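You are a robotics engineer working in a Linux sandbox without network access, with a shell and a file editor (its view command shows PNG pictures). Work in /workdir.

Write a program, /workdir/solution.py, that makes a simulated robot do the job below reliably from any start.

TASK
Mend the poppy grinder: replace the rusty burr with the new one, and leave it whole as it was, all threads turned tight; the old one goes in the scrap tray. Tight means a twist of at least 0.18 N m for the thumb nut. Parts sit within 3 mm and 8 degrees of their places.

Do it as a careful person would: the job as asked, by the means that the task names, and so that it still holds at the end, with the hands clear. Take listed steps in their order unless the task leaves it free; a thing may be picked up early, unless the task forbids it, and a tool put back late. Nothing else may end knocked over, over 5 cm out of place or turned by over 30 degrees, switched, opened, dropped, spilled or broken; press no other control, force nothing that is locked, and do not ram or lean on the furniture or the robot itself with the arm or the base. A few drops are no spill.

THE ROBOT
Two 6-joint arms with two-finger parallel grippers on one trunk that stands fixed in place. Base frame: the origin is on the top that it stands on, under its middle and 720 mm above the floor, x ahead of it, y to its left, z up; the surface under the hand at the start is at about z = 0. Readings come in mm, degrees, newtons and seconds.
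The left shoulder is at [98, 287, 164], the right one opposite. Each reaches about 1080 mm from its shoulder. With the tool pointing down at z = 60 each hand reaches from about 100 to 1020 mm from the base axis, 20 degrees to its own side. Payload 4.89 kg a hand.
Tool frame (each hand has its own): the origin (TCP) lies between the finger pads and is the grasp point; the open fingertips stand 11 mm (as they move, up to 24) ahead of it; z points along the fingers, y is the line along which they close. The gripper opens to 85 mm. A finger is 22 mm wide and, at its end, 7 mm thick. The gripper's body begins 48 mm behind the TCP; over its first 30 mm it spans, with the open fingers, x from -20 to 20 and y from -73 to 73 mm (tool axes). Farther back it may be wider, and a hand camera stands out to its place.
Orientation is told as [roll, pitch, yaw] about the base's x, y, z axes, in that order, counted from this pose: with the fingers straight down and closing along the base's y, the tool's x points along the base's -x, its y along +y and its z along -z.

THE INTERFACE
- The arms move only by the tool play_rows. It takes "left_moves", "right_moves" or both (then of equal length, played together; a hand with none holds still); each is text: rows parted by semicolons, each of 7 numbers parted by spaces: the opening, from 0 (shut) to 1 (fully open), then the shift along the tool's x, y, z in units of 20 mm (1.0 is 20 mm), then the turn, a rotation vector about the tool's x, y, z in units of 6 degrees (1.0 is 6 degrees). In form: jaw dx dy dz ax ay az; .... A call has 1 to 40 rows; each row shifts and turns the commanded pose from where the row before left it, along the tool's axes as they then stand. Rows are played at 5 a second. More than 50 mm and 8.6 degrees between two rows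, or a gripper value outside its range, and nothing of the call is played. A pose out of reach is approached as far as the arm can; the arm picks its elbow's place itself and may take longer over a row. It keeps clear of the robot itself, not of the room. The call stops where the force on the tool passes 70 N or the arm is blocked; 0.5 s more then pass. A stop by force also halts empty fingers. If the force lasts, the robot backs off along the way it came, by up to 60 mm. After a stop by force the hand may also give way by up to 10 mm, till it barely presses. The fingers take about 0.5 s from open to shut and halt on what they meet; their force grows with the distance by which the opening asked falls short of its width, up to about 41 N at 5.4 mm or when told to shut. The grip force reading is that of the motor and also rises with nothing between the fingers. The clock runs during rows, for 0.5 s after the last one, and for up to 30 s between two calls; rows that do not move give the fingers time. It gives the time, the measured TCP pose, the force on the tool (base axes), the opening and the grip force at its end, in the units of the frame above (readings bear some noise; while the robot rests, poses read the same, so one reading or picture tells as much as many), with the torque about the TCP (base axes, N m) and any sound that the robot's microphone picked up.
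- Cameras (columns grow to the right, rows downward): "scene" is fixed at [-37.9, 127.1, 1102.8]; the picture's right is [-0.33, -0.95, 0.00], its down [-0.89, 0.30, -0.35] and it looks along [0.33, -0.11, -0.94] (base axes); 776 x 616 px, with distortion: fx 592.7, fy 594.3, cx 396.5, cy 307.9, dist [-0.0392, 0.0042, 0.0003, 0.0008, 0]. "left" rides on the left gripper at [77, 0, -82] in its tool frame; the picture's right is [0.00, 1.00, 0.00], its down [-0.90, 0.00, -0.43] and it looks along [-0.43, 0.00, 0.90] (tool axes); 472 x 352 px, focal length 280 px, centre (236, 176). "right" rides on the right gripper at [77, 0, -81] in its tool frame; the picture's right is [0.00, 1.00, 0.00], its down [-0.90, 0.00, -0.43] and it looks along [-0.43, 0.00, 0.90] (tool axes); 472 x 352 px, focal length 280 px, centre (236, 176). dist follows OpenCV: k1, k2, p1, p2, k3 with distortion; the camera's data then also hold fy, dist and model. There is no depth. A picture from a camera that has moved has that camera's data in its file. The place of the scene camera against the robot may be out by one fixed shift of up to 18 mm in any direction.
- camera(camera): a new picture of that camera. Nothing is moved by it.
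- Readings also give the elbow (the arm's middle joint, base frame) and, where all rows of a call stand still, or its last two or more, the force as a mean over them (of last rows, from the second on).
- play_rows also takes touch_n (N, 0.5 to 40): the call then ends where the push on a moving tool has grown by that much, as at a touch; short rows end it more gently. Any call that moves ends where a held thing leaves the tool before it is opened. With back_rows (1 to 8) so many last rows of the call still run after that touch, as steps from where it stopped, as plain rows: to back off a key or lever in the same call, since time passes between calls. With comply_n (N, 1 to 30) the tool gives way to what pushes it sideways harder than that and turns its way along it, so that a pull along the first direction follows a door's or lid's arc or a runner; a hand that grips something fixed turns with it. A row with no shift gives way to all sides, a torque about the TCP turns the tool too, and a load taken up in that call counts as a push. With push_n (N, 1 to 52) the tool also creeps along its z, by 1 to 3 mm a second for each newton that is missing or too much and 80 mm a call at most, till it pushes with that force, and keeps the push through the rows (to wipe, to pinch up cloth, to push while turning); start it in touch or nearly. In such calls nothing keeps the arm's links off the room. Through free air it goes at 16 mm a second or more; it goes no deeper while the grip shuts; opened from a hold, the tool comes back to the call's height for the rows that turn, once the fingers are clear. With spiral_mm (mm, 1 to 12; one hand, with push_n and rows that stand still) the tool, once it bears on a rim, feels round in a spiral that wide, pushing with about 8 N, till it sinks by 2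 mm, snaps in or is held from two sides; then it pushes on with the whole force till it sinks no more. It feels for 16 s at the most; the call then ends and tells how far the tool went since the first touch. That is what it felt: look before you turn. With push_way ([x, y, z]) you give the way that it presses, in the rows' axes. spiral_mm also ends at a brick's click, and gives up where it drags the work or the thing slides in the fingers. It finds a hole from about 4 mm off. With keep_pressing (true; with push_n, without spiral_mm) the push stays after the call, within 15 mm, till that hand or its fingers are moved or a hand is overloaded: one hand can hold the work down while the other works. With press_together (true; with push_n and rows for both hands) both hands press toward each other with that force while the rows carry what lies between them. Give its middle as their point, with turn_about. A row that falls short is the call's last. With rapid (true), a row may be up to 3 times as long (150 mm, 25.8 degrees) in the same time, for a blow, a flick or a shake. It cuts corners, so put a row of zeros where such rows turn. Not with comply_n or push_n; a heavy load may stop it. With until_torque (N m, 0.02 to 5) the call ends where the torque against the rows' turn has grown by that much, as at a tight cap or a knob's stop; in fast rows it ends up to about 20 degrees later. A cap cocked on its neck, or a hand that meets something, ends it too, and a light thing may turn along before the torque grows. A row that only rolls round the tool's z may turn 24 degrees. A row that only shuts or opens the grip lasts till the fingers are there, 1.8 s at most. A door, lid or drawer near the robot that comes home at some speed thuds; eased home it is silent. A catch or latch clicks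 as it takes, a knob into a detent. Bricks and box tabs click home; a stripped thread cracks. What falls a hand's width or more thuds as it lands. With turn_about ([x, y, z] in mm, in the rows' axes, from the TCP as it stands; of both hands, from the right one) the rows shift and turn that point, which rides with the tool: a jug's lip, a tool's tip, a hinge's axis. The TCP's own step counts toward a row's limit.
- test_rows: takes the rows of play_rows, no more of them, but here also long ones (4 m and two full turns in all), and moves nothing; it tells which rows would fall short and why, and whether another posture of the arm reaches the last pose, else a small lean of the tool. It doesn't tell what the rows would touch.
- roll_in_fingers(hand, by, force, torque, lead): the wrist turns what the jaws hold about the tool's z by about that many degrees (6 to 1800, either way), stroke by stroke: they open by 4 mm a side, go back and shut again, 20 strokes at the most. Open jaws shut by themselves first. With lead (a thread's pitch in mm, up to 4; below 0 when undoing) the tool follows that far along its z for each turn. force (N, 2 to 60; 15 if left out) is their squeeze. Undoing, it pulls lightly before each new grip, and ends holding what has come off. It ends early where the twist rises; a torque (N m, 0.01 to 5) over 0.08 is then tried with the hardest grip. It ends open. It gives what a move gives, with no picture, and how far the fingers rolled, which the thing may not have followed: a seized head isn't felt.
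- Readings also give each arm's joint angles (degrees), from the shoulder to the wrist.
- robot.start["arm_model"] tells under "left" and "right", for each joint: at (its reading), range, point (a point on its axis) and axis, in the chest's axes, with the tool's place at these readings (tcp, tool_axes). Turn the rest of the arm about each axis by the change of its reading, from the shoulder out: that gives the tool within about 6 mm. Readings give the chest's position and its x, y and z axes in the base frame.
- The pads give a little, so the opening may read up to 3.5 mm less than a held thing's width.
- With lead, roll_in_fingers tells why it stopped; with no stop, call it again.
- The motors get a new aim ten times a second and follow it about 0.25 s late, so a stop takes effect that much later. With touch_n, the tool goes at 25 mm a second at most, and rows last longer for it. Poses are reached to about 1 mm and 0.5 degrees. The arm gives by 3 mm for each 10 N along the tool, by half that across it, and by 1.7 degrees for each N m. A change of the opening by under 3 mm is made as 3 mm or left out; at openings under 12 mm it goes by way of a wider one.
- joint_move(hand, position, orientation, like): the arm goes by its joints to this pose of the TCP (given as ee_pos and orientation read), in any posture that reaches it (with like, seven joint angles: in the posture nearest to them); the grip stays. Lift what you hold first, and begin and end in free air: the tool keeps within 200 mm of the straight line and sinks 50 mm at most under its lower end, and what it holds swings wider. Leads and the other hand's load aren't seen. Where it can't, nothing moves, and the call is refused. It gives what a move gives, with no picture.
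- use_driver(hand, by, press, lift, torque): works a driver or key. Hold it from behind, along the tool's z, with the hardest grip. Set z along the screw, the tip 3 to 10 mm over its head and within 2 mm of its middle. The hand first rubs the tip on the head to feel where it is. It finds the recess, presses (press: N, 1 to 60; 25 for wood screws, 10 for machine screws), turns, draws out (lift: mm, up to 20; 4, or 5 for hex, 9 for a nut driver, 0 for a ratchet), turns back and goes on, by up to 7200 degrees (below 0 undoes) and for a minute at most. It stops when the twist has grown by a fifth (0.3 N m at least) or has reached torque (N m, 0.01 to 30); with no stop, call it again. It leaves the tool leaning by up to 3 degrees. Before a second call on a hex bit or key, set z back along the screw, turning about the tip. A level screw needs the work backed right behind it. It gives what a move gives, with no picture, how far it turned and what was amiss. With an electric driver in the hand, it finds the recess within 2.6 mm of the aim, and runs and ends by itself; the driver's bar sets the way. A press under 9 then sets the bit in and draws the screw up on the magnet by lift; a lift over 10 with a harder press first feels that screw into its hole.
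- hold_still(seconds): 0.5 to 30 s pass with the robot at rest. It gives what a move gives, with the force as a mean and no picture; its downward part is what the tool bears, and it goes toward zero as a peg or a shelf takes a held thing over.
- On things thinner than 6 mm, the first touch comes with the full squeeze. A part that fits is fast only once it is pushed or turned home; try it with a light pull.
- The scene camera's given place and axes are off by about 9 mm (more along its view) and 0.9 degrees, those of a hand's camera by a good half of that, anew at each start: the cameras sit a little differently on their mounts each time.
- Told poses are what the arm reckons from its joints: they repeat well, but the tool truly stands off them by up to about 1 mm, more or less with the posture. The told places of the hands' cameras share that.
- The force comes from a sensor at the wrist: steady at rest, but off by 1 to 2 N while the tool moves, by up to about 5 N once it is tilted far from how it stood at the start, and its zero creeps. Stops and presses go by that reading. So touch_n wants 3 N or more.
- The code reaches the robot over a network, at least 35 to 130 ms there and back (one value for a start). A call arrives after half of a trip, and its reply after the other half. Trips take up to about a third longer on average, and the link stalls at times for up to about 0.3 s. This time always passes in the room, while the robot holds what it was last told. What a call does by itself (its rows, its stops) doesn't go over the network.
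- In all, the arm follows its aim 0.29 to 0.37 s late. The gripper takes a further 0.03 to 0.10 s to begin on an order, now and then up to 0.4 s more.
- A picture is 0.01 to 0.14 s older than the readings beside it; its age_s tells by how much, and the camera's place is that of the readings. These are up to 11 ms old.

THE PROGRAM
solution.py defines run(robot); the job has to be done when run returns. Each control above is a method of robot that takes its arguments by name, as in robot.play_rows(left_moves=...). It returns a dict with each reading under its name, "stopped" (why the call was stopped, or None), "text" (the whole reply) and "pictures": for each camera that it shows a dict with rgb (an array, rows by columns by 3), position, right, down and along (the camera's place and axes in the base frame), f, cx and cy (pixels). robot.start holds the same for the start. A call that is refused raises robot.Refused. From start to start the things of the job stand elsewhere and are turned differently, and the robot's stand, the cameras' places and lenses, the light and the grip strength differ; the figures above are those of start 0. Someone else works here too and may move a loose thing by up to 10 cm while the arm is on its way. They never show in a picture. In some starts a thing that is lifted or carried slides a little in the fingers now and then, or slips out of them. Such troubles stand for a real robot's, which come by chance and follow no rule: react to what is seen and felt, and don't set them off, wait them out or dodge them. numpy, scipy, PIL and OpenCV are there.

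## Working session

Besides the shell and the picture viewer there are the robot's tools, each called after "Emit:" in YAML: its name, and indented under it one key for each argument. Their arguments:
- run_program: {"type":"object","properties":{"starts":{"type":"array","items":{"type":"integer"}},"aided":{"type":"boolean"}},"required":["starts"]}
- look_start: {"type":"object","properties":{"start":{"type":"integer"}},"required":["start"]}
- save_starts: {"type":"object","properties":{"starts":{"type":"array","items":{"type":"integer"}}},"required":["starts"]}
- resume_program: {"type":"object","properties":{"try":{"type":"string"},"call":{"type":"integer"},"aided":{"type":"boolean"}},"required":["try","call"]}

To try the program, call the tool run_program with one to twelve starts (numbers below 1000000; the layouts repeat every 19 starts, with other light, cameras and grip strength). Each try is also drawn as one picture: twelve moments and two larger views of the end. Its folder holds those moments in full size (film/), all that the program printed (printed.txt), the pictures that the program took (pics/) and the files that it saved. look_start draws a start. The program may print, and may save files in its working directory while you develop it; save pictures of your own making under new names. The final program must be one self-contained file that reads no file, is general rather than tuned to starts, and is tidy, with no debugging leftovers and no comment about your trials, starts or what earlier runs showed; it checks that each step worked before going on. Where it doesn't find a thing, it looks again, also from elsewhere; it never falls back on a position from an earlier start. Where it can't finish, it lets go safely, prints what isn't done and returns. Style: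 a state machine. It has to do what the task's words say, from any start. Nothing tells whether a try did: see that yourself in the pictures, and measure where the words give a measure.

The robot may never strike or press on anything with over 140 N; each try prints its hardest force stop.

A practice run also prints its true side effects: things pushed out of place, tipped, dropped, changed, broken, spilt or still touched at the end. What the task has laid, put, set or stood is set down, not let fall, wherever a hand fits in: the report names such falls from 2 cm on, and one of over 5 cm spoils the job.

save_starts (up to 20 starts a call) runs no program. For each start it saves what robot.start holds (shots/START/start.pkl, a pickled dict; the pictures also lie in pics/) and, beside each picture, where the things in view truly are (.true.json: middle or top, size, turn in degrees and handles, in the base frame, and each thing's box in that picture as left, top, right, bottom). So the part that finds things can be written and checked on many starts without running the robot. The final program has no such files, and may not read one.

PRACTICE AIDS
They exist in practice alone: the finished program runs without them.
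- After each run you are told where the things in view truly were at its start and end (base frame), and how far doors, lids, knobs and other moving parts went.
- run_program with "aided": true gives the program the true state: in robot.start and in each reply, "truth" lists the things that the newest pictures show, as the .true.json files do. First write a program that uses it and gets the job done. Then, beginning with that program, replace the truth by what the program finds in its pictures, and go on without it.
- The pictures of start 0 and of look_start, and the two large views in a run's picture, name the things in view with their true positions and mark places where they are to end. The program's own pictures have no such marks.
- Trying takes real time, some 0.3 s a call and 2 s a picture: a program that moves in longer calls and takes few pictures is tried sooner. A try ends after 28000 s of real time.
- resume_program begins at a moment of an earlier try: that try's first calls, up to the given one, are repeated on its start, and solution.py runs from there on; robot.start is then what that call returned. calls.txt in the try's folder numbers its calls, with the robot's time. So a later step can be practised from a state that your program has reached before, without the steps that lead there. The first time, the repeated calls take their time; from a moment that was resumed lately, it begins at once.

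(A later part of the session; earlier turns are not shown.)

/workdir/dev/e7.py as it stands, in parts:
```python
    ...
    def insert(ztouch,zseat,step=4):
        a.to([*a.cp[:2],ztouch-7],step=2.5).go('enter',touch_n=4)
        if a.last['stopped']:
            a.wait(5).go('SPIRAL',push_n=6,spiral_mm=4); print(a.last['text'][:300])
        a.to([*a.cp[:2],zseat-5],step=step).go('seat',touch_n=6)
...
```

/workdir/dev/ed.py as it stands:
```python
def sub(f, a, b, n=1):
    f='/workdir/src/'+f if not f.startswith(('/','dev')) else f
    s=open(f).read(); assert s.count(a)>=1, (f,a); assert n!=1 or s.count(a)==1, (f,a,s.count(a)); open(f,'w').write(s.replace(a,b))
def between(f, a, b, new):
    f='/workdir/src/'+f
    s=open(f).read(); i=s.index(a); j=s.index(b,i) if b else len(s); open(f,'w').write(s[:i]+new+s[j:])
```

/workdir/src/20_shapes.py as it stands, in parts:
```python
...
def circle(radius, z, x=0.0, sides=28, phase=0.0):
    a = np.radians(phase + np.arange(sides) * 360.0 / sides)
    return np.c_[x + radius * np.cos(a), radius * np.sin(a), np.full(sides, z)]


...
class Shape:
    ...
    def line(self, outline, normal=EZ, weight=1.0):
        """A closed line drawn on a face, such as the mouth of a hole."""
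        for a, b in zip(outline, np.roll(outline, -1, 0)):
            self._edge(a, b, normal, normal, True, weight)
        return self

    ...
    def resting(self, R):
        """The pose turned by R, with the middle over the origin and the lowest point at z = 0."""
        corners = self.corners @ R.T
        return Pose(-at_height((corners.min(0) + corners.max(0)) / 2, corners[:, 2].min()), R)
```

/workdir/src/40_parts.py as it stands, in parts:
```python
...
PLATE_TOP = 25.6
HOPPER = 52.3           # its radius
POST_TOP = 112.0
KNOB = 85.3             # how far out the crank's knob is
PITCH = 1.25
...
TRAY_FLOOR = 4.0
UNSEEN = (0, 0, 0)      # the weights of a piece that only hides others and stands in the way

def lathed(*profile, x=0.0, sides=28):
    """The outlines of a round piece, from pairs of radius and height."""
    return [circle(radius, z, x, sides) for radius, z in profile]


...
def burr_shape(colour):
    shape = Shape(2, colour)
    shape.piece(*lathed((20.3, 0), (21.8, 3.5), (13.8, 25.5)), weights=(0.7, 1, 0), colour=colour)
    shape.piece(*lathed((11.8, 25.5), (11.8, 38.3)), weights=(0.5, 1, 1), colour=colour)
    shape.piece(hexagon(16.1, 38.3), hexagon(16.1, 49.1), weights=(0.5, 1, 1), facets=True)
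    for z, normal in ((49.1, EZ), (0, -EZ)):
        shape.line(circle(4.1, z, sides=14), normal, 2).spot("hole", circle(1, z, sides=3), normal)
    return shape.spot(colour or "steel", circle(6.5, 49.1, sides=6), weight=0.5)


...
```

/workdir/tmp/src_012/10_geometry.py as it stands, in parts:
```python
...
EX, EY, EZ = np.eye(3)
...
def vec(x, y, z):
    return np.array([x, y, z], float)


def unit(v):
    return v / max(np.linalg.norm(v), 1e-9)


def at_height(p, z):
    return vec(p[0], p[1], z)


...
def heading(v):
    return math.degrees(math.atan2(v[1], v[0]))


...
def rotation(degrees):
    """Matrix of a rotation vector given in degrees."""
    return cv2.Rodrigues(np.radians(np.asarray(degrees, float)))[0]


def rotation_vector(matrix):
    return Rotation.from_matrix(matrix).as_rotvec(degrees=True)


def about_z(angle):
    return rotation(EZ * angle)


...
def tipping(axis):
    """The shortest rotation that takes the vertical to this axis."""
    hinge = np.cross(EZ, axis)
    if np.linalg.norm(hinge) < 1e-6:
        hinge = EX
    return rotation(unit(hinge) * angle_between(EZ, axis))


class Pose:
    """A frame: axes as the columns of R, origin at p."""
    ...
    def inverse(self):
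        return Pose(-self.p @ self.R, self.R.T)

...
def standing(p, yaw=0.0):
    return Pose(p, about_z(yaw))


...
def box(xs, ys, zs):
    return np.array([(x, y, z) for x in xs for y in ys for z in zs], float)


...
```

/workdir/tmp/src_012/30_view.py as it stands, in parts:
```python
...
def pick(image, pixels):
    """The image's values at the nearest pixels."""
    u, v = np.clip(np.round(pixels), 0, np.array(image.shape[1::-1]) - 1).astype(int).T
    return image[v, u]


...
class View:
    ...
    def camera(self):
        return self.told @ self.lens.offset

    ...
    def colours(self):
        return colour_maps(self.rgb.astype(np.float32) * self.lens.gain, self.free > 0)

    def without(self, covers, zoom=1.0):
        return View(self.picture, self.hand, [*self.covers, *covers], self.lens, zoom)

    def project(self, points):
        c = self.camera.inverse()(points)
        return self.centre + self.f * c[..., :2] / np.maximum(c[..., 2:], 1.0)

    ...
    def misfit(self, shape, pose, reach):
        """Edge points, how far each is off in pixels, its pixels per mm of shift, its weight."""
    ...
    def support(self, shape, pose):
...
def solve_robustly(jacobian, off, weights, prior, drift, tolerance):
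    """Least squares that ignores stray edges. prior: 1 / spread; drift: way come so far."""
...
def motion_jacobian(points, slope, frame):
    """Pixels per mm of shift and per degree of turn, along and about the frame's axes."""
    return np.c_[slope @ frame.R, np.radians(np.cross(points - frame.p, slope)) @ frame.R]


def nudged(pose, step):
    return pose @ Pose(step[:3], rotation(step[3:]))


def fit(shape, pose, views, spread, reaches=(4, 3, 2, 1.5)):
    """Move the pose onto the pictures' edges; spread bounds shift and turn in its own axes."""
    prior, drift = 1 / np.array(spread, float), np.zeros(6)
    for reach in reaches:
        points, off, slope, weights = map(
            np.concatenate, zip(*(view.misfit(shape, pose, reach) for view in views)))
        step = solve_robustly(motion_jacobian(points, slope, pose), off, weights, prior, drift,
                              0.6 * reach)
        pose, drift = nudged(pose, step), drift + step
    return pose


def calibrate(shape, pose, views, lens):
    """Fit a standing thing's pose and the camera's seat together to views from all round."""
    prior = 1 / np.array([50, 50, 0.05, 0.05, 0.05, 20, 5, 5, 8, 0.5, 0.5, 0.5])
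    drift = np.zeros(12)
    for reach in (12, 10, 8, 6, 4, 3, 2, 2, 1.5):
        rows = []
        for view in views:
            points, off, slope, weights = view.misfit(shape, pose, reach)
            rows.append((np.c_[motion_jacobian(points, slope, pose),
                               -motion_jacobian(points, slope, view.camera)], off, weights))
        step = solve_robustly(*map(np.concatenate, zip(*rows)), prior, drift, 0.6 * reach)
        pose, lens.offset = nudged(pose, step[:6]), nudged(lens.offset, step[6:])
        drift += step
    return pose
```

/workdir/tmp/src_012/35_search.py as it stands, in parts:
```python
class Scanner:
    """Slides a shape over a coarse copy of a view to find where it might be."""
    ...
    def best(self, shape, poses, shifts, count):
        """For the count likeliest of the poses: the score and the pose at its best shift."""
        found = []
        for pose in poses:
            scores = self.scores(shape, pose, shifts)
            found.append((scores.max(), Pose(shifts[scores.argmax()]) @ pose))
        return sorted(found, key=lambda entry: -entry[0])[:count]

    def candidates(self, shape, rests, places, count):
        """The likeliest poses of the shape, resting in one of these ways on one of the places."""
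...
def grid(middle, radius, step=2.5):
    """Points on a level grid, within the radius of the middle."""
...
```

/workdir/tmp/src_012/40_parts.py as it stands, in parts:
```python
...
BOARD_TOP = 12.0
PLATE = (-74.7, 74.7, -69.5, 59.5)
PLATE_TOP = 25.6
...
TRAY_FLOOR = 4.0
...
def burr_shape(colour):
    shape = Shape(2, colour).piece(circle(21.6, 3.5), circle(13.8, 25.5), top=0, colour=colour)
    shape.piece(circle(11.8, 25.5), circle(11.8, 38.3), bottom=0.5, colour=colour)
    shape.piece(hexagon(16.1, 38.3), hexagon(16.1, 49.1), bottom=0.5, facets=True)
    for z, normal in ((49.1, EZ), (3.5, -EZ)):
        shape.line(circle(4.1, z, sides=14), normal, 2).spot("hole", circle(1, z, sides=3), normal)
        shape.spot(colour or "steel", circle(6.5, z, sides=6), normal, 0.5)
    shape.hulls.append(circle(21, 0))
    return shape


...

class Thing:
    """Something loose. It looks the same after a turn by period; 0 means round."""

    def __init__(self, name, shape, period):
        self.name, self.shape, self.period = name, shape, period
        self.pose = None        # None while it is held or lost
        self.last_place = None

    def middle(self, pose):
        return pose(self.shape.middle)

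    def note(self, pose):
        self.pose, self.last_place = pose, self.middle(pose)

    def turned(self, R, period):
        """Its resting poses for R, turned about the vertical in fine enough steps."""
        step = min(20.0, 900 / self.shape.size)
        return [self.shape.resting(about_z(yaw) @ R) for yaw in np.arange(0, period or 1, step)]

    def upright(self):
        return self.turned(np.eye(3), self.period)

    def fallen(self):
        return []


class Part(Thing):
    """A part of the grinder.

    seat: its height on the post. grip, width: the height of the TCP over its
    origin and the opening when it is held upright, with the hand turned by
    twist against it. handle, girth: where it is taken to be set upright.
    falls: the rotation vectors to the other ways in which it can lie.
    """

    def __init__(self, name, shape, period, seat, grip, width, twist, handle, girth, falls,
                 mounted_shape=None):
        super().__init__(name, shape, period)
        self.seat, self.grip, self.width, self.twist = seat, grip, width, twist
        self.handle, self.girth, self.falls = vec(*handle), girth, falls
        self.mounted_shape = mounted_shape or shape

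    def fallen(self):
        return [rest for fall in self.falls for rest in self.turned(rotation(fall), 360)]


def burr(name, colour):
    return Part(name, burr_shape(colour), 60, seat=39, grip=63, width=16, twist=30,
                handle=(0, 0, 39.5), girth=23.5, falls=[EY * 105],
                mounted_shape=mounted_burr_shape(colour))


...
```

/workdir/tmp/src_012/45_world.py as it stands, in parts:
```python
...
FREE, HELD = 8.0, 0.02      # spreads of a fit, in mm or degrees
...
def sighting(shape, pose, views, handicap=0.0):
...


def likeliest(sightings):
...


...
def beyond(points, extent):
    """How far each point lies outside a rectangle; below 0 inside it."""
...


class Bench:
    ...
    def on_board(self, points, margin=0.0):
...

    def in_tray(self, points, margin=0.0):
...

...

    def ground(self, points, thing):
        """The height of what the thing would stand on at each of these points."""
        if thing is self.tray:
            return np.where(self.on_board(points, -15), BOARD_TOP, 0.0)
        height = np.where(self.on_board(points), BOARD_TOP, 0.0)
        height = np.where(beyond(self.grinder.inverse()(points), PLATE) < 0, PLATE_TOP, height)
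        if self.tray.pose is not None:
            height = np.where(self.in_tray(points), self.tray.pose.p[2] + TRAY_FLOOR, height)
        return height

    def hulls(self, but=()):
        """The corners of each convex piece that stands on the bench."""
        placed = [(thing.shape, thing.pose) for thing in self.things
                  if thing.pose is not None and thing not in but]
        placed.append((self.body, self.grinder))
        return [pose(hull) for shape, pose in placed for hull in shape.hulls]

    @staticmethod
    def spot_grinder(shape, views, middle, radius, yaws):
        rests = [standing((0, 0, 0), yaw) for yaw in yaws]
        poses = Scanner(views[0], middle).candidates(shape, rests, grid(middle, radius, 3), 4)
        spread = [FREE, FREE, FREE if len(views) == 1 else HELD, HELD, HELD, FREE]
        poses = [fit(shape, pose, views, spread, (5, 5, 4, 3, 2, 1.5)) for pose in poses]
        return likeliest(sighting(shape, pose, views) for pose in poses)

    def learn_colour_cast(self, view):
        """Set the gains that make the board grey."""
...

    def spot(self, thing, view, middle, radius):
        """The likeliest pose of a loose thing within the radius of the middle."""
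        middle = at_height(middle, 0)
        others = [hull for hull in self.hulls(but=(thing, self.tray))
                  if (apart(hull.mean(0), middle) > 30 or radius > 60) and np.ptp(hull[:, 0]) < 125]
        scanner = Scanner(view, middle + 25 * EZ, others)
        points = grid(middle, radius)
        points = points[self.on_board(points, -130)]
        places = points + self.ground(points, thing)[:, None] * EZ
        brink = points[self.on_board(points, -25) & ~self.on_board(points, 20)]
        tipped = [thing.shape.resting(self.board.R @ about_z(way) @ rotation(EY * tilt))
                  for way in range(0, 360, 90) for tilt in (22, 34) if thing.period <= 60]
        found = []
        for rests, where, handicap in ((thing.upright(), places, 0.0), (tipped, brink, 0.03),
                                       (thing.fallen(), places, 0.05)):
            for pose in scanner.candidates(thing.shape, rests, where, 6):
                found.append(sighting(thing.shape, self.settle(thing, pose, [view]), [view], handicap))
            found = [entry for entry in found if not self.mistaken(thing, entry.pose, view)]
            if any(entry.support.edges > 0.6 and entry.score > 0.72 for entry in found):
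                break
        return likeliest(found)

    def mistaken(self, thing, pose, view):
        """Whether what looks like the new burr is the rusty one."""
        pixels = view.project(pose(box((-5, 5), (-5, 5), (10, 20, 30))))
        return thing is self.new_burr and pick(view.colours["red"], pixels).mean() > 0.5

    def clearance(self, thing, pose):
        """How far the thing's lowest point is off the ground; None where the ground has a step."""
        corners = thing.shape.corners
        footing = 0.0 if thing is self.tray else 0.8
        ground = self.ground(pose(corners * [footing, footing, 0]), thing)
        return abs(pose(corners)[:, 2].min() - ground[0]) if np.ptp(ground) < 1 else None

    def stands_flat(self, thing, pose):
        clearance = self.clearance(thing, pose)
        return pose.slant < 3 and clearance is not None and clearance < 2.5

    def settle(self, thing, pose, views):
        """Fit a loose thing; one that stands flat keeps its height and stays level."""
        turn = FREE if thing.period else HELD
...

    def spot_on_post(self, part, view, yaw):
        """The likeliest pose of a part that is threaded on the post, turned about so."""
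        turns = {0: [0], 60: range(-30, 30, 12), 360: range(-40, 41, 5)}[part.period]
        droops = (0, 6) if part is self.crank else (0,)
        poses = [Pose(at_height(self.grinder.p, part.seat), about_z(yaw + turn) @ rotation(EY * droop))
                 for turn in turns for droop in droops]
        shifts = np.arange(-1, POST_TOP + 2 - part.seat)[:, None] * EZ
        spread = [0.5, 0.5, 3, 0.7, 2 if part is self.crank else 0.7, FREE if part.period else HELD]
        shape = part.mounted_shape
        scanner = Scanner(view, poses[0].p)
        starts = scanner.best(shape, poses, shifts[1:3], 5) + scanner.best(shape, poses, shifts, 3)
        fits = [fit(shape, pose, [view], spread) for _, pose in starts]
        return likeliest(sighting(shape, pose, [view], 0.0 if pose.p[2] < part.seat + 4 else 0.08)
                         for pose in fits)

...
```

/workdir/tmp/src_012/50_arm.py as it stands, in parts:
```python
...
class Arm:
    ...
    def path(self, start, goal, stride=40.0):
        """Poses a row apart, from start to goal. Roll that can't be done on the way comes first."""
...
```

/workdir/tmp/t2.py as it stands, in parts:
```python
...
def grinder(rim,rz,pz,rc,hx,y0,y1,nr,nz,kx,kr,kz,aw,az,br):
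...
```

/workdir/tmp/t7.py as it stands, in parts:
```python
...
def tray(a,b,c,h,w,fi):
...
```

View /workdir/tmp/a.png

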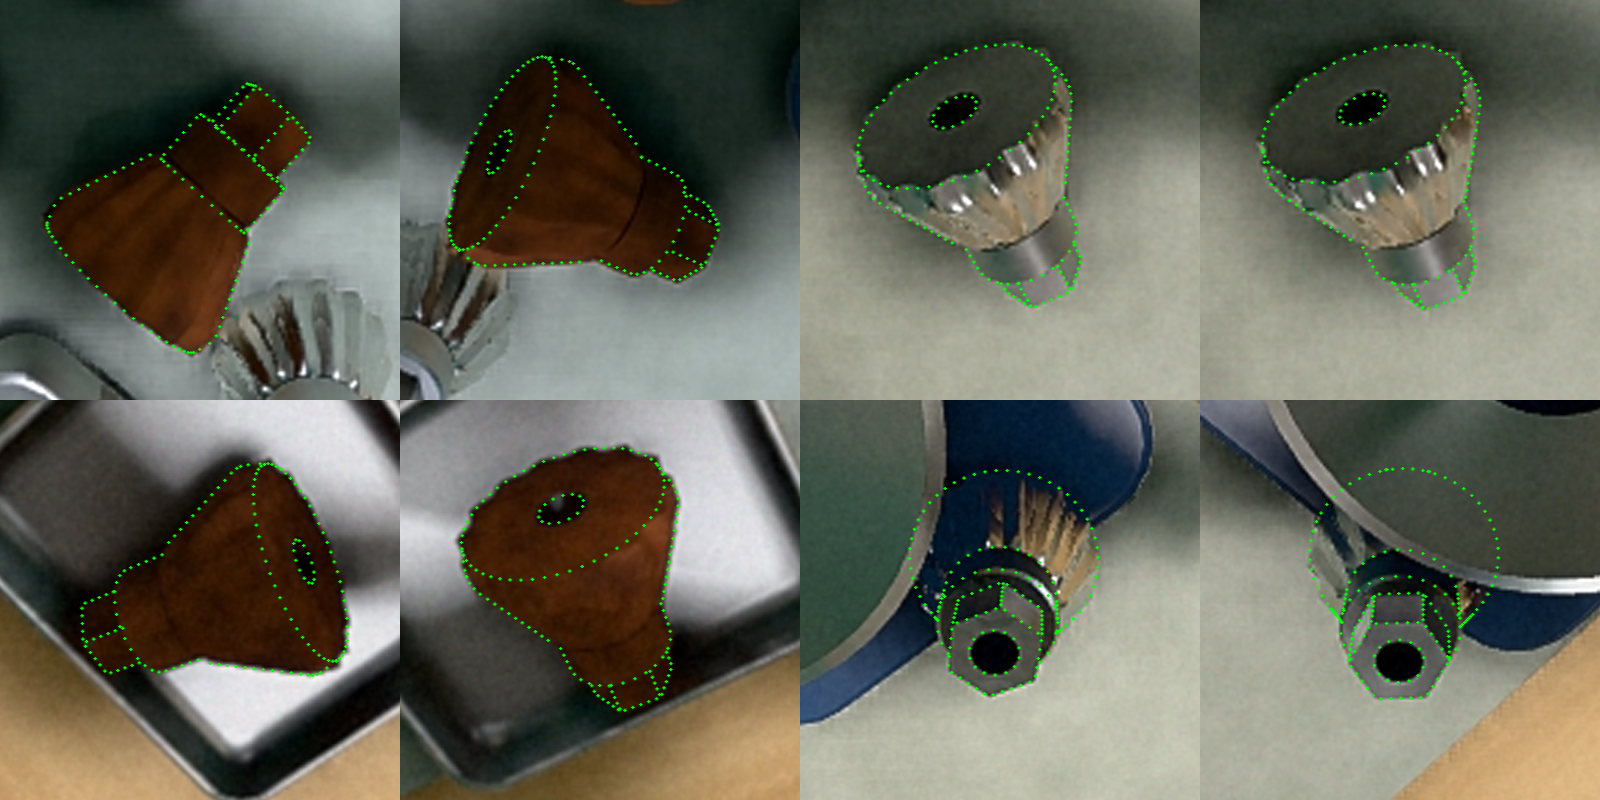

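```bash
cd /workdir && python3 - <<'EOF'
import sys; sys.path.insert(0,'dev')
from ed import *
sub('40_parts.py','lathed((20.3, 0), (21.8, 3.5), (13.8, 25.5))','lathed((20.5, 0), (22, 4.5), (13.6, 25.5))')
sub('40_parts.py','shape.line(circle(4.1, z, sides=14), normal, 2)','shape.line(circle(4.4, z, sides=14), normal, 2)')
sub('40_parts.py','HOPPER = 52.3           # its radius\n','HOPPER = 52.3           # its radius\nDISH = ((20, 23.5, 49.5), (52, 61.5, 76.5))     # radii in the hopper, and the heights there\n')
between('30_view.py','def fit(shape','def calibrate','''def fit(shape, pose, views, spread, reaches=(4, 3, 2, 1.5), level=False):
    """Move the pose onto the pictures' edges. spread bounds shift and turn, in its own axes or,
    with level, in the base's."""
    prior, drift = 1 / np.array(spread, float), np.zeros(6)
    for reach in reaches:
        points, off, slope, weights = map(
            np.concatenate, zip(*(view.misfit(shape, pose, reach) for view in views)))
        frame = Pose(pose.p) if level else pose
        step = solve_robustly(motion_jacobian(points, slope, frame), off, weights, prior, drift,
                              0.6 * reach)
        pose, drift = nudged(frame, step) @ frame.inverse() @ pose, drift + step
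    return pose


''')
between('40_parts.py','class Thing:','class Part(','''class Thing:
    """Something loose. It looks the same after a turn by period; 0 means round.
    falls are the rotation vectors to the other ways in which it can lie on level ground."""

    def __init__(self, name, shape, period, falls=()):
        self.name, self.shape, self.period, self.falls = name, shape, period, falls
        self.pose = None        # None while it is held or lost
        self.last_place = None

    def middle(self, pose):
        return pose(self.shape.middle)

    def note(self, pose):
        self.pose, self.last_place = pose, self.middle(pose)

    def turned(self, R, period=360):
        """Its resting poses for R, turned about the vertical in fine enough steps."""
        step = min(20.0, 900 / self.shape.size)
        return [self.shape.resting(about_z(yaw) @ R) for yaw in np.arange(0, period or 1, step)]

    def upright(self):
        return self.turned(np.eye(3), self.period)

    def fallen(self):
        return [rest for fall in self.falls for rest in self.turned(rotation(fall))]

    def tumbled(self):
        """Its poses when it is propped up in any way."""
        if self.period == 360:
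            turns = [rotation(EY * pitch) @ rotation(EX * roll)
                     for pitch in (-30, -10, 10, 30) for roll in range(0, 360, 45)]
        else:
            turns = [rotation(EY * tilt) for tilt in range(15, 180, 17)]
        return [rest for R in turns for rest in self.turned(R)]

    def levelled(self, R):
        """The rotation nearest to R in which it can lie on level ground."""
        ups = [EZ] + [rotation(fall)[2] for fall in self.falls]
        if self.period < 360:
            ups = [about_z(heading(R[2]) - heading(up)) @ up for up in ups]
        return tipping(R @ max(ups, key=lambda up: up @ R[2])).T @ R


''')
between('40_parts.py','    twist against it. handle','def burr(name','''    twist against it. handle, girth: where it is taken to be set upright.
    """

    def __init__(self, name, shape, period, seat, grip, width, twist, handle, girth, falls,
                 mounted_shape=None):
        super().__init__(name, shape, period, falls)
        self.seat, self.grip, self.width, self.twist = seat, grip, width, twist
        self.handle, self.girth = vec(*handle), girth
        self.mounted_shape = mounted_shape or shape


''')
between('45_world.py','    def ground(self','    @staticmethod\n    def spot_grinder','''    def from_post(self, points):
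        return np.linalg.norm((points - self.grinder.p)[..., :2], axis=-1)

    def ground(self, points, thing, hopper=False):
        """The height of what the thing would stand on at these points; hopper counts that in."""
        if thing is self.tray:
            return np.where(self.on_board(points, -15), BOARD_TOP, 0.0)
        height = np.where(self.on_board(points), BOARD_TOP, 0.0)
        height = np.where(beyond(self.grinder.inverse()(points), PLATE) < 0, PLATE_TOP, height)
        if self.tray.pose is not None:
            height = np.where(self.in_tray(points), self.tray.pose.p[2] + TRAY_FLOOR, height)
        if hopper:
            out = self.from_post(points)
            height = np.where(out < HOPPER, np.interp(out, *DISH), height)
        return height

    def in_hopper(self, thing, pose):
        corners = pose(thing.shape.corners)
        over = corners[self.from_post(corners) < HOPPER - 4]
        return bool(np.any(over[:, 2] > self.ground(over, thing, hopper=True)))

    def hulls(self, but=(), grinder=slice(None)):
        """The corners of each convex piece that stands on the bench; of the grinder, of these."""
        hulls = [thing.pose(hull) for thing in self.things
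                 if thing.pose is not None and thing not in but for hull in thing.shape.hulls]
        return hulls + [self.grinder(hull) for hull in self.body.hulls[grinder]]

    def unhidden(self, thing, view, place, hopper=False):
        """The view without what may hide the thing, which is about at this place."""
        eye = view.camera.p
        hulls = self.hulls(but=(thing, self.tray), grinder=POST if hopper else OVERHANG)
        far = np.linalg.norm(place - eye) + 0.3 * thing.shape.size
        return view.without([hull for hull in hulls if np.linalg.norm(hull - eye, axis=1).min() < far])

''')
sub('40_parts.py','UNSEEN = (0, 0, 0) ','OVERHANG, POST = slice(3, None), slice(4, None)     # among the grinder\'s pieces\nUNSEEN = (0, 0, 0) ')
between('45_world.py','    def spot(self','    def spot_on_post','''    def spot(self, thing, view, middle, radius):
        """The likeliest pose of a loose thing within the radius of the middle."""
        middle, close = at_height(middle, 0), radius < 60
        points = grid(middle, radius)
        points = points[self.on_board(points, -250)]
        places = points[self.from_post(points) > 40]
        places += self.ground(places, thing)[:, None] * EZ
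        brink = points[self.on_board(points, -25) & ~self.on_board(points, 20)]
        tipped = [thing.shape.resting(self.board.R @ about_z(way) @ rotation(EY * tilt))
                  for way in range(0, 360, 90) for tilt in (22, 34) if thing.period <= 60]
        scanner = Scanner(self.unhidden(thing, view, middle if close else middle - 999 * EZ), middle)
        searches = [lambda: scanner.candidates(thing.shape, thing.upright(), places, 6),
                    lambda: scanner.candidates(thing.shape, tipped, brink, 6),
                    lambda: scanner.candidates(thing.shape, thing.fallen(), places, 6)]
        if close and thing.falls:
            searches.append(lambda: self.propped(thing, view, middle, points))
        found = []
        for search in searches:
            found += [self.settle(thing, pose, [view]) for pose in search()]
            found = [entry for entry in found if not self.mistaken(thing, entry.pose, view)]
            if any(entry.support.edges > 0.6 and entry.score > 0.72 for entry in found):
                break
        return likeliest(found)

    def propped(self, thing, view, middle, points):
        """The likeliest poses of a thing that leans on something over one of these points."""
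        hopper = self.from_post(middle) < HOPPER + 0.3 * thing.shape.size
        middle = at_height(middle, self.ground(middle, thing, hopper))
        scanner = Scanner(self.unhidden(thing, view, middle, hopper), middle)
        found = []
        for rest in thing.tumbled():
            corners = rest(thing.shape.corners[::4])
            heights = (self.ground(points[:, None] + corners, thing, hopper) - corners[:, 2]).max(1)
            found += scanner.best(thing.shape, [Pose(middle) @ rest],
                                  points + heights[:, None] * EZ - middle, 1)
        return [pose for _, pose in sorted(found, key=lambda entry: -entry[0])[:12]]

    def mistaken(self, thing, pose, view):
        """Whether what looks like the new burr is the rusty one."""
        pixels = view.project(pose(box((-5, 5), (-5, 5), (10, 20, 30))))
        return thing is self.new_burr and pick(view.colours["red"], pixels).mean() > 0.5

    def clearance(self, thing, pose):
        """How far the thing has to sink to touch the ground; its rim may overlap a step."""
        corners, middle = pose(thing.shape.corners), thing.middle(pose)
        footing = middle + (0.0 if thing is self.tray else 0.7) * (corners - middle)
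        if self.in_hopper(thing, pose):
            footing = corners
        return np.min(corners[:, 2] - self.ground(footing, thing, footing is corners))

    def lies_flat(self, thing, pose):
        askew = np.linalg.norm(rotation_vector(thing.levelled(pose.R) @ pose.R.T))
        return askew < 3 and abs(self.clearance(thing, pose)) < 2.5 and not self.in_hopper(thing, pose)

    def settle(self, thing, pose, views):
        """Fit a loose thing; one that lies flat keeps its height and its tilt. It counts against
        a pose that it isn't upright, isn't flat, hovers or is sunk."""
        hopper = self.in_hopper(thing, pose)
        views = [self.unhidden(thing, view, thing.middle(pose), hopper) for view in views]
        if self.lies_flat(thing, pose):
            turn = FREE if thing.period or pose.slant > 3 else HELD
            pose = fit(thing.shape, pose, views, [FREE, FREE, HELD, HELD, HELD, turn], level=True)
        else:
            pose = fit(thing.shape, pose, views, [3, 3, 3, 3, 3, FREE if thing.period else HELD])
        handicap = 0.02 * (pose.slant > 45)
        if not self.lies_flat(thing, pose):
            handicap += 0.04 + 0.02 * np.clip(abs(self.clearance(thing, pose)) - 2, 0, 3)
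        return sighting(thing.shape, pose, views, handicap)

    def laid_flat(self, thing, pose, eye):
        """The pose on level ground that looks most like this one from the eye."""
        middle = thing.middle(pose)
        pose = Pose(middle, thing.levelled(pose.R)) @ Pose(-thing.shape.middle)
        return Pose((middle - eye) * self.clearance(thing, pose) / (eye - middle)[2]) @ pose

    def refine(self, thing, pose, views):
        """The best fit of a loose thing to several views, from a pose that is nearly right."""
        eye, middle = views[0].camera.p, thing.middle(pose)
        starts = [Pose(along * unit(eye - middle)) @ pose for along in (-12, -6, 0, 6, 12)]
        starts.append(self.laid_flat(thing, pose, eye))
        if thing is self.nut:
            flip = Pose(thing.shape.middle, rotation(EY * 180)) @ Pose(-thing.shape.middle)
            starts += [start @ flip for start in starts]
        turns = (0, 15, 30, 45) if thing.period == 60 else (0,)
        return likeliest(self.settle(thing, start @ standing((0, 0, 0), turn), views)
                         for start in starts for turn in turns)

''')
EOF
grep -n "stands_flat\|oddness\|\.settle(" src/*.py dev/*.py
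```

```text
src/45_world.py:128:            found += [self.settle(thing, pose, [view]) for pose in search()]
src/45_world.py:194:        return likeliest(self.settle(thing, start @ standing((0, 0, 0), turn), views)
```

```bash
cd /workdir && wc -l src/*.py && sed -n 55,200p src/45_world.py
```

```text
   30 src/00_head.py
  144 src/10_geometry.py
  123 src/20_shapes.py
  218 src/30_view.py
   74 src/35_search.py
  185 src/40_parts.py
  225 src/45_world.py
  147 src/50_arm.py
  160 src/55_plans.py
  220 src/58_worker.py
  392 src/60_job.py
 1918 total

    def is_scrapped(self):
        """Whether the rusty burr, as last seen, is down in the tray."""
        place = self.old_burr.last_place
        return bool(self.in_tray(place, 8)) and place[2] < self.tray.pose.p[2] + 38

    def from_post(self, points):
        return np.linalg.norm((points - self.grinder.p)[..., :2], axis=-1)

    def ground(self, points, thing, hopper=False):
        """The height of what the thing would stand on at these points; hopper counts that in."""
        if thing is self.tray:
            return np.where(self.on_board(points, -15), BOARD_TOP, 0.0)
        height = np.where(self.on_board(points), BOARD_TOP, 0.0)
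        height = np.where(beyond(self.grinder.inverse()(points), PLATE) < 0, PLATE_TOP, height)
        if self.tray.pose is not None:
            height = np.where(self.in_tray(points), self.tray.pose.p[2] + TRAY_FLOOR, height)
        if hopper:
            out = self.from_post(points)
            height = np.where(out < HOPPER, np.interp(out, *DISH), height)
        return height

    def in_hopper(self, thing, pose):
        corners = pose(thing.shape.corners)
        over = corners[self.from_post(corners) < HOPPER - 4]
        return bool(np.any(over[:, 2] > self.ground(over, thing, hopper=True)))

    def hulls(self, but=(), grinder=slice(None)):
        """The corners of each convex piece that stands on the bench; of the grinder, of these."""
        hulls = [thing.pose(hull) for thing in self.things
                 if thing.pose is not None and thing not in but for hull in thing.shape.hulls]
        return hulls + [self.grinder(hull) for hull in self.body.hulls[grinder]]

    def unhidden(self, thing, view, place, hopper=False):
        """The view without what may hide the thing, which is about at this place."""
        eye = view.camera.p
        hulls = self.hulls(but=(thing, self.tray), grinder=POST if hopper else OVERHANG)
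        far = np.linalg.norm(place - eye) + 0.3 * thing.shape.size
        return view.without([hull for hull in hulls if np.linalg.norm(hull - eye, axis=1).min() < far])

    @staticmethod
    def spot_grinder(shape, views, middle, radius, yaws):
        rests = [standing((0, 0, 0), yaw) for yaw in yaws]
        poses = Scanner(views[0], middle).candidates(shape, rests, grid(middle, radius, 3), 4)
        spread = [FREE, FREE, FREE if len(views) == 1 else HELD, HELD, HELD, FREE]
        poses = [fit(shape, pose, views, spread, (5, 5, 4, 3, 2, 1.5)) for pose in poses]
        return likeliest(sighting(shape, pose, views) for pose in poses)

    def learn_colour_cast(self, view):
        """Set the gains that make the board grey."""
        points = grid(self.board((0, 75, BOARD_TOP)), 200, 15)
        pixels = view.project(points[self.on_board(points, 10)])
        colour = np.median(pick(view.rgb, pixels[view.shows(pixels)]), 0)
        self.lens.gain = (colour.mean() / colour).astype(np.float32)

    def spot(self, thing, view, middle, radius):
        """The likeliest pose of a loose thing within the radius of the middle."""
        middle, close = at_height(middle, 0), radius < 60
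        points = grid(middle, radius)
        points = points[self.on_board(points, -250)]
        places = points[self.from_post(points) > 40]
        places += self.ground(places, thing)[:, None] * EZ
        brink = points[self.on_board(points, -25) & ~self.on_board(points, 20)]
        tipped = [thing.shape.resting(self.board.R @ about_z(way) @ rotation(EY * tilt))
                  for way in range(0, 360, 90) for tilt in (22, 34) if thing.period <= 60]
        scanner = Scanner(self.unhidden(thing, view, middle if close else middle - 999 * EZ), middle)
        searches = [lambda: scanner.candidates(thing.shape, thing.upright(), places, 6),
                    lambda: scanner.candidates(thing.shape, tipped, brink, 6),
                    lambda: scanner.candidates(thing.shape, thing.fallen(), places, 6)]
        if close and thing.falls:
            searches.append(lambda: self.propped(thing, view, middle, points))
        found = []
        for search in searches:
            found += [self.settle(thing, pose, [view]) for pose in search()]
            found = [entry for entry in found if not self.mistaken(thing, entry.pose, view)]
            if any(entry.support.edges > 0.6 and entry.score > 0.72 for entry in found):
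                break
        return likeliest(found)

    def propped(self, thing, view, middle, points):
        """The likeliest poses of a thing that leans on something over one of these points."""
        hopper = self.from_post(middle) < HOPPER + 0.3 * thing.shape.size
        middle = at_height(middle, self.ground(middle, thing, hopper))
        scanner = Scanner(self.unhidden(thing, view, middle, hopper), middle)
        found = []
        for rest in thing.tumbled():
            corners = rest(thing.shape.corners[::4])
            heights = (self.ground(points[:, None] + corners, thing, hopper) - corners[:, 2]).max(1)
            found += scanner.best(thing.shape, [Pose(middle) @ rest],
                                  points + heights[:, None] * EZ - middle, 1)
        return [pose for _, pose in sorted(found, key=lambda entry: -entry[0])[:12]]

    def mistaken(self, thing, pose, view):
        """Whether what looks like the new burr is the rusty one."""
        pixels = view.project(pose(box((-5, 5), (-5, 5), (10, 20, 30))))
        return thing is self.new_burr and pick(view.colours["red"], pixels).mean() > 0.5

    def clearance(self, thing, pose):
        """How far the thing has to sink to touch the ground; its rim may overlap a step."""
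        corners, middle = pose(thing.shape.corners), thing.middle(pose)
        footing = middle + (0.0 if thing is self.tray else 0.7) * (corners - middle)
        if self.in_hopper(thing, pose):
            footing = corners
        return np.min(corners[:, 2] - self.ground(footing, thing, footing is corners))

    def lies_flat(self, thing, pose):
        askew = np.linalg.norm(rotation_vector(thing.levelled(pose.R) @ pose.R.T))
        return askew < 3 and abs(self.clearance(thing, pose)) < 2.5 and not self.in_hopper(thing, pose)

    def settle(self, thing, pose, views):
        """Fit a loose thing; one that lies flat keeps its height and its tilt. It counts against
        a pose that it isn't upright, isn't flat, hovers or is sunk."""
        hopper = self.in_hopper(thing, pose)
        views = [self.unhidden(thing, view, thing.middle(pose), hopper) for view in views]
        if self.lies_flat(thing, pose):
            turn = FREE if thing.period or pose.slant > 3 else HELD
            pose = fit(thing.shape, pose, views, [FREE, FREE, HELD, HELD, HELD, turn], level=True)
        else:
            pose = fit(thing.shape, pose, views, [3, 3, 3, 3, 3, FREE if thing.period else HELD])
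        handicap = 0.02 * (pose.slant > 45)
        if not self.lies_flat(thing, pose):
            handicap += 0.04 + 0.02 * np.clip(abs(self.clearance(thing, pose)) - 2, 0, 3)
        return sighting(thing.shape, pose, views, handicap)

    def laid_flat(self, thing, pose, eye):
        """The pose on level ground that looks most like this one from the eye."""
        middle = thing.middle(pose)
        pose = Pose(middle, thing.levelled(pose.R)) @ Pose(-thing.shape.middle)
        return Pose((middle - eye) * self.clearance(thing, pose) / (eye - middle)[2]) @ pose

    def refine(self, thing, pose, views):
        """The best fit of a loose thing to several views, from a pose that is nearly right."""
        eye, middle = views[0].camera.p, thing.middle(pose)
        starts = [Pose(along * unit(eye - middle)) @ pose for along in (-12, -6, 0, 6, 12)]
        starts.append(self.laid_flat(thing, pose, eye))
        if thing is self.nut:
            flip = Pose(thing.shape.middle, rotation(EY * 180)) @ Pose(-thing.shape.middle)
            starts += [start @ flip for start in starts]
        turns = (0, 15, 30, 45) if thing.period == 60 else (0,)
        return likeliest(self.settle(thing, start @ standing((0, 0, 0), turn), views)
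                         for start in starts for turn in turns)

    def spot_on_post(self, part, view, yaw):
        """The likeliest pose of a part that is threaded on the post, turned about so."""
        turns = {0: [0], 60: range(-30, 30, 12), 360: range(-40, 41, 5)}[part.period]
        droops = (0, 6) if part is self.crank else (0,)
```

```bash
cd /workdir && cat dev/mock.py | head -120; ls runs | sed 's/_start.*//' | sort | uniq -c | tr '\n' ' '; for d in runs/0{09,10,11,12}_*; do ls $d/v_*.pkl 2>/dev/null | wc -l; done | tr '\n' ' '
```

```text
"""Kinematic stand-in for the robot and the vision, to shake out the logic offline."""
import sys,glob,pickle,time
for f in sorted(glob.glob('/workdir/src/[0-9]*.py')): exec(compile(open(f).read(),f,'exec'))
class Mock:
    class Refused(Exception): pass
    def __init__(s,k,post,g,tray,new,tilt=0):
        s.start=pickle.load(open(f'/workdir/shots/{k}/start.pkl','rb')); s.r=dict(s.start); s.t=0; s.calls=0; s.shots=0
        s.hand={h:Arm(s,h).hand for h in('left','right')}; s.gap=85.; s.G=standing((*post,0),g); s.held=None
        s.P={'rusty burr':s.G@Pose((0,0,39)),'crank':s.G@Pose((0,0,77)),'collar':s.G@Pose((0,0,89)),'thumb nut':s.G@Pose((0,0,102)),
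             'scrap tray':s.G@Pose((*tray,12)),'new burr':s.G@Pose((*new,12 if not tilt else 3),rotation(EY*-tilt)@about_z(17))}
        s.thread=102.; s.b=Bench(); s.b.board=s.b.grinder=s.G; s.T={t.name:t for t in s.b.things}; s.torque=0; s.maxtw=0; s.hook=None
    def camera(s,camera):
        s.shots+=1; h=s.hand['right']; return {'pictures':{'right':dict(rgb=np.zeros((36,48,3),np.uint8),f=28.,cx=24,cy=18,position=h(CAMERA),right=h.R[:,1]*-1,down=h.R@[-.9,0,-.43],along=h.R@[.43,0,-.9])}}
    def roll_in_fingers(s,**k): s.t+=14; return s.read('the twist at the wrist rose to the torque asked for')
    def read(s,stop):
        r=dict(s.r,stopped=stop,t=s.t)
        for h,p in s.hand.items():
            lag=0
            if h=='right' and s.held=='thumb nut' and s.thread: lag=(p@s.hold).p[2]-s.thread
            r[h+'_ee_pos']=p.p-lag*EZ; r[h+'_orientation']=Rotation.from_matrix(p.R).as_euler('xyz',degrees=True)
        r['right_finger_gap']=s.gap; r['right_wrist_torque']=[0,0,s.torque]; return r
    def play_rows(s,touch_n=0,until_torque=0,push_n=0,spiral_mm=0,**k):
        (key,text),=k.items(); h=key[:-6]; rows=[np.array(r.split(),float) for r in text.split(';')]; assert 1<=len(rows)<=40; s.calls+=1; s.t+=.5
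        for r in rows:
            d=r[1:4]*20; w=r[4:]*6; s.t+=.2
            assert np.linalg.norm(d)<=50 and (np.linalg.norm(w)<=8.6 or (np.abs(w[:2]).max()<1e-4 and np.linalg.norm(d)<1e-3 and abs(w[2])<=24)),r
            old=s.hand[h]; s.hand[h]=H=old@Pose(FINGERS_DOWN@d,rotation(FINGERS_DOWN@w))
            if h=='left': continue
            a=Arm(s,h); s.maxtw=max(s.maxtw,abs(a.twist(H)))
            if r[0]>0:
                if s.held and not (s.held=='thumb nut' and s.thread):
                    P=s.P[s.held]
                    if P.tilt<10: s.P[s.held]=standing(P.p,P.yaw)
                s.gap=r[0]*85; s.held=None; s.torque=0
            elif not s.held and s.gap>0:
                s.gap=0
                for n,P in sorted(s.P.items(),key=lambda e:-e[1].p[2]):
                    T=s.T[n]
                    if n=='scrap tray': continue
                    if np.linalg.norm(P((0,0,T.grip))-H.p)<5 and H.tilt<4: s.held,s.gap=n,T.width
                    elif np.linalg.norm(P(T.handle)-H((0,0,-15)))<7: s.held,s.gap=n,T.girth
                    if s.held: s.hold=H.inverse()@P; break
            if s.held=='thumb nut' and s.thread:
                s.thread-=PITCH*w[2]/360; s.P[s.held]=Pose(at_height(s.G.p,s.thread)); s.torque=max(0,102-s.thread)*1.2
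                if s.thread>109.4 and w[2]<0: s.thread=None; s.hold=H.inverse()@s.P[s.held]
                if until_torque and s.torque>until_torque: return s.read('torque')
            elif s.held:
                T=s.T[s.held]; P=s.P[s.held]=H@s.hold; on=apart(P.p,s.G.p)<2
                s.b.tray.pose=s.P['scrap tray']
                under=(T.seat+(7.4 if T.name=='thumb nut' else 0))-P.p[2] if on else s.b.ground(T.middle(P),T)-P(T.shape.corners)[:,2].min()
                if touch_n and under>0 and H.p[2]<old.p[2]: s.hand[h]=raised(H,under); s.P[s.held]=raised(P,under); return s.read('touch')
                if on and T.name=='thumb nut' and under>.5 and w[2]>0: s.thread=109.4
                if s.hook and s.hook(s): s.held=None; s.gap=0; return s.read('the held thing left the tool')
        return s.read(None)
def install(m):
    S=lambda p:Sighting(p,Support(1,1,1),1)
    Bench.spot_grinder=lambda b,*a:S(m.G); Bench.learn_colour_cast=lambda b,v:None
    Bench.spot=lambda b,t,v,mid,r:S(m.P[t.name]) if apart(t.middle(m.P[t.name]),mid)<r else None
    Bench.refine=lambda b,t,p,v:S(m.P[t.name]); Bench.spot_in_hand=lambda b,t,v,e:S(m.P[t.name])
    Bench.spot_on_post=lambda b,t,v,y:S(m.P[t.name]) if apart(m.P[t.name].p,m.G.p)<3 else None
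    View.support=lambda v,s,p:Support(1,1,1); globals()['calibrate']=lambda s,p,v,l:p
def go(m,verbose=False):
    install(m); j=Job(m); t0=time.time()
    if verbose:
        for st in State:
            if st.name in('END','CHOOSE'): continue
            def wrapit(f,n):
                def g(): r=f(); print('%.0f'%m.t,n,j.part and j.part.name,m.hand['right'].p.round(),round(m.hand['right'].yaw),round(m.hand['right'].tilt), (j.part and m.G.inverse()(m.P[j.part.name].p).round())); return r
                return g
            setattr(j,st.name.lower(),wrapit(getattr(j,st.name.lower()),st.name))
    j.run(); print('  t %.0f calls %d shots %d twist %.0f cpu %.1f'%(m.t,m.calls,m.shots,m.maxtw,time.time()-t0),{n:m.G.inverse()(P.p).round().tolist() for n,P in m.P.items() if n!='scrap tray'},round(m.P['crank'].yaw-m.G.yaw))
if __name__=='__main__':
    go(Mock(0,(240,40),-94,(-125,158),(-238,71),22),True)
    go(Mock(10,(293,156),-90,(-155,170),(-171,63)))
    go(Mock(14,(159,36),-93,(-219,106),(-146,-35)))
    go(Mock(17,(264,61),-96,(-218,118),(131,-43)))
      1 002       1 003       1 004       1 005       1 006       3 007       4 008      12 009      10 010       5 011      12 012 0 0 0 0 0 0 0 0 0 0 0 0 52 43 43 66 43 43 47 47 55 90 0 0 0 0 0 51 68 68 93 46 47 80 85 54 70 43 82 
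```

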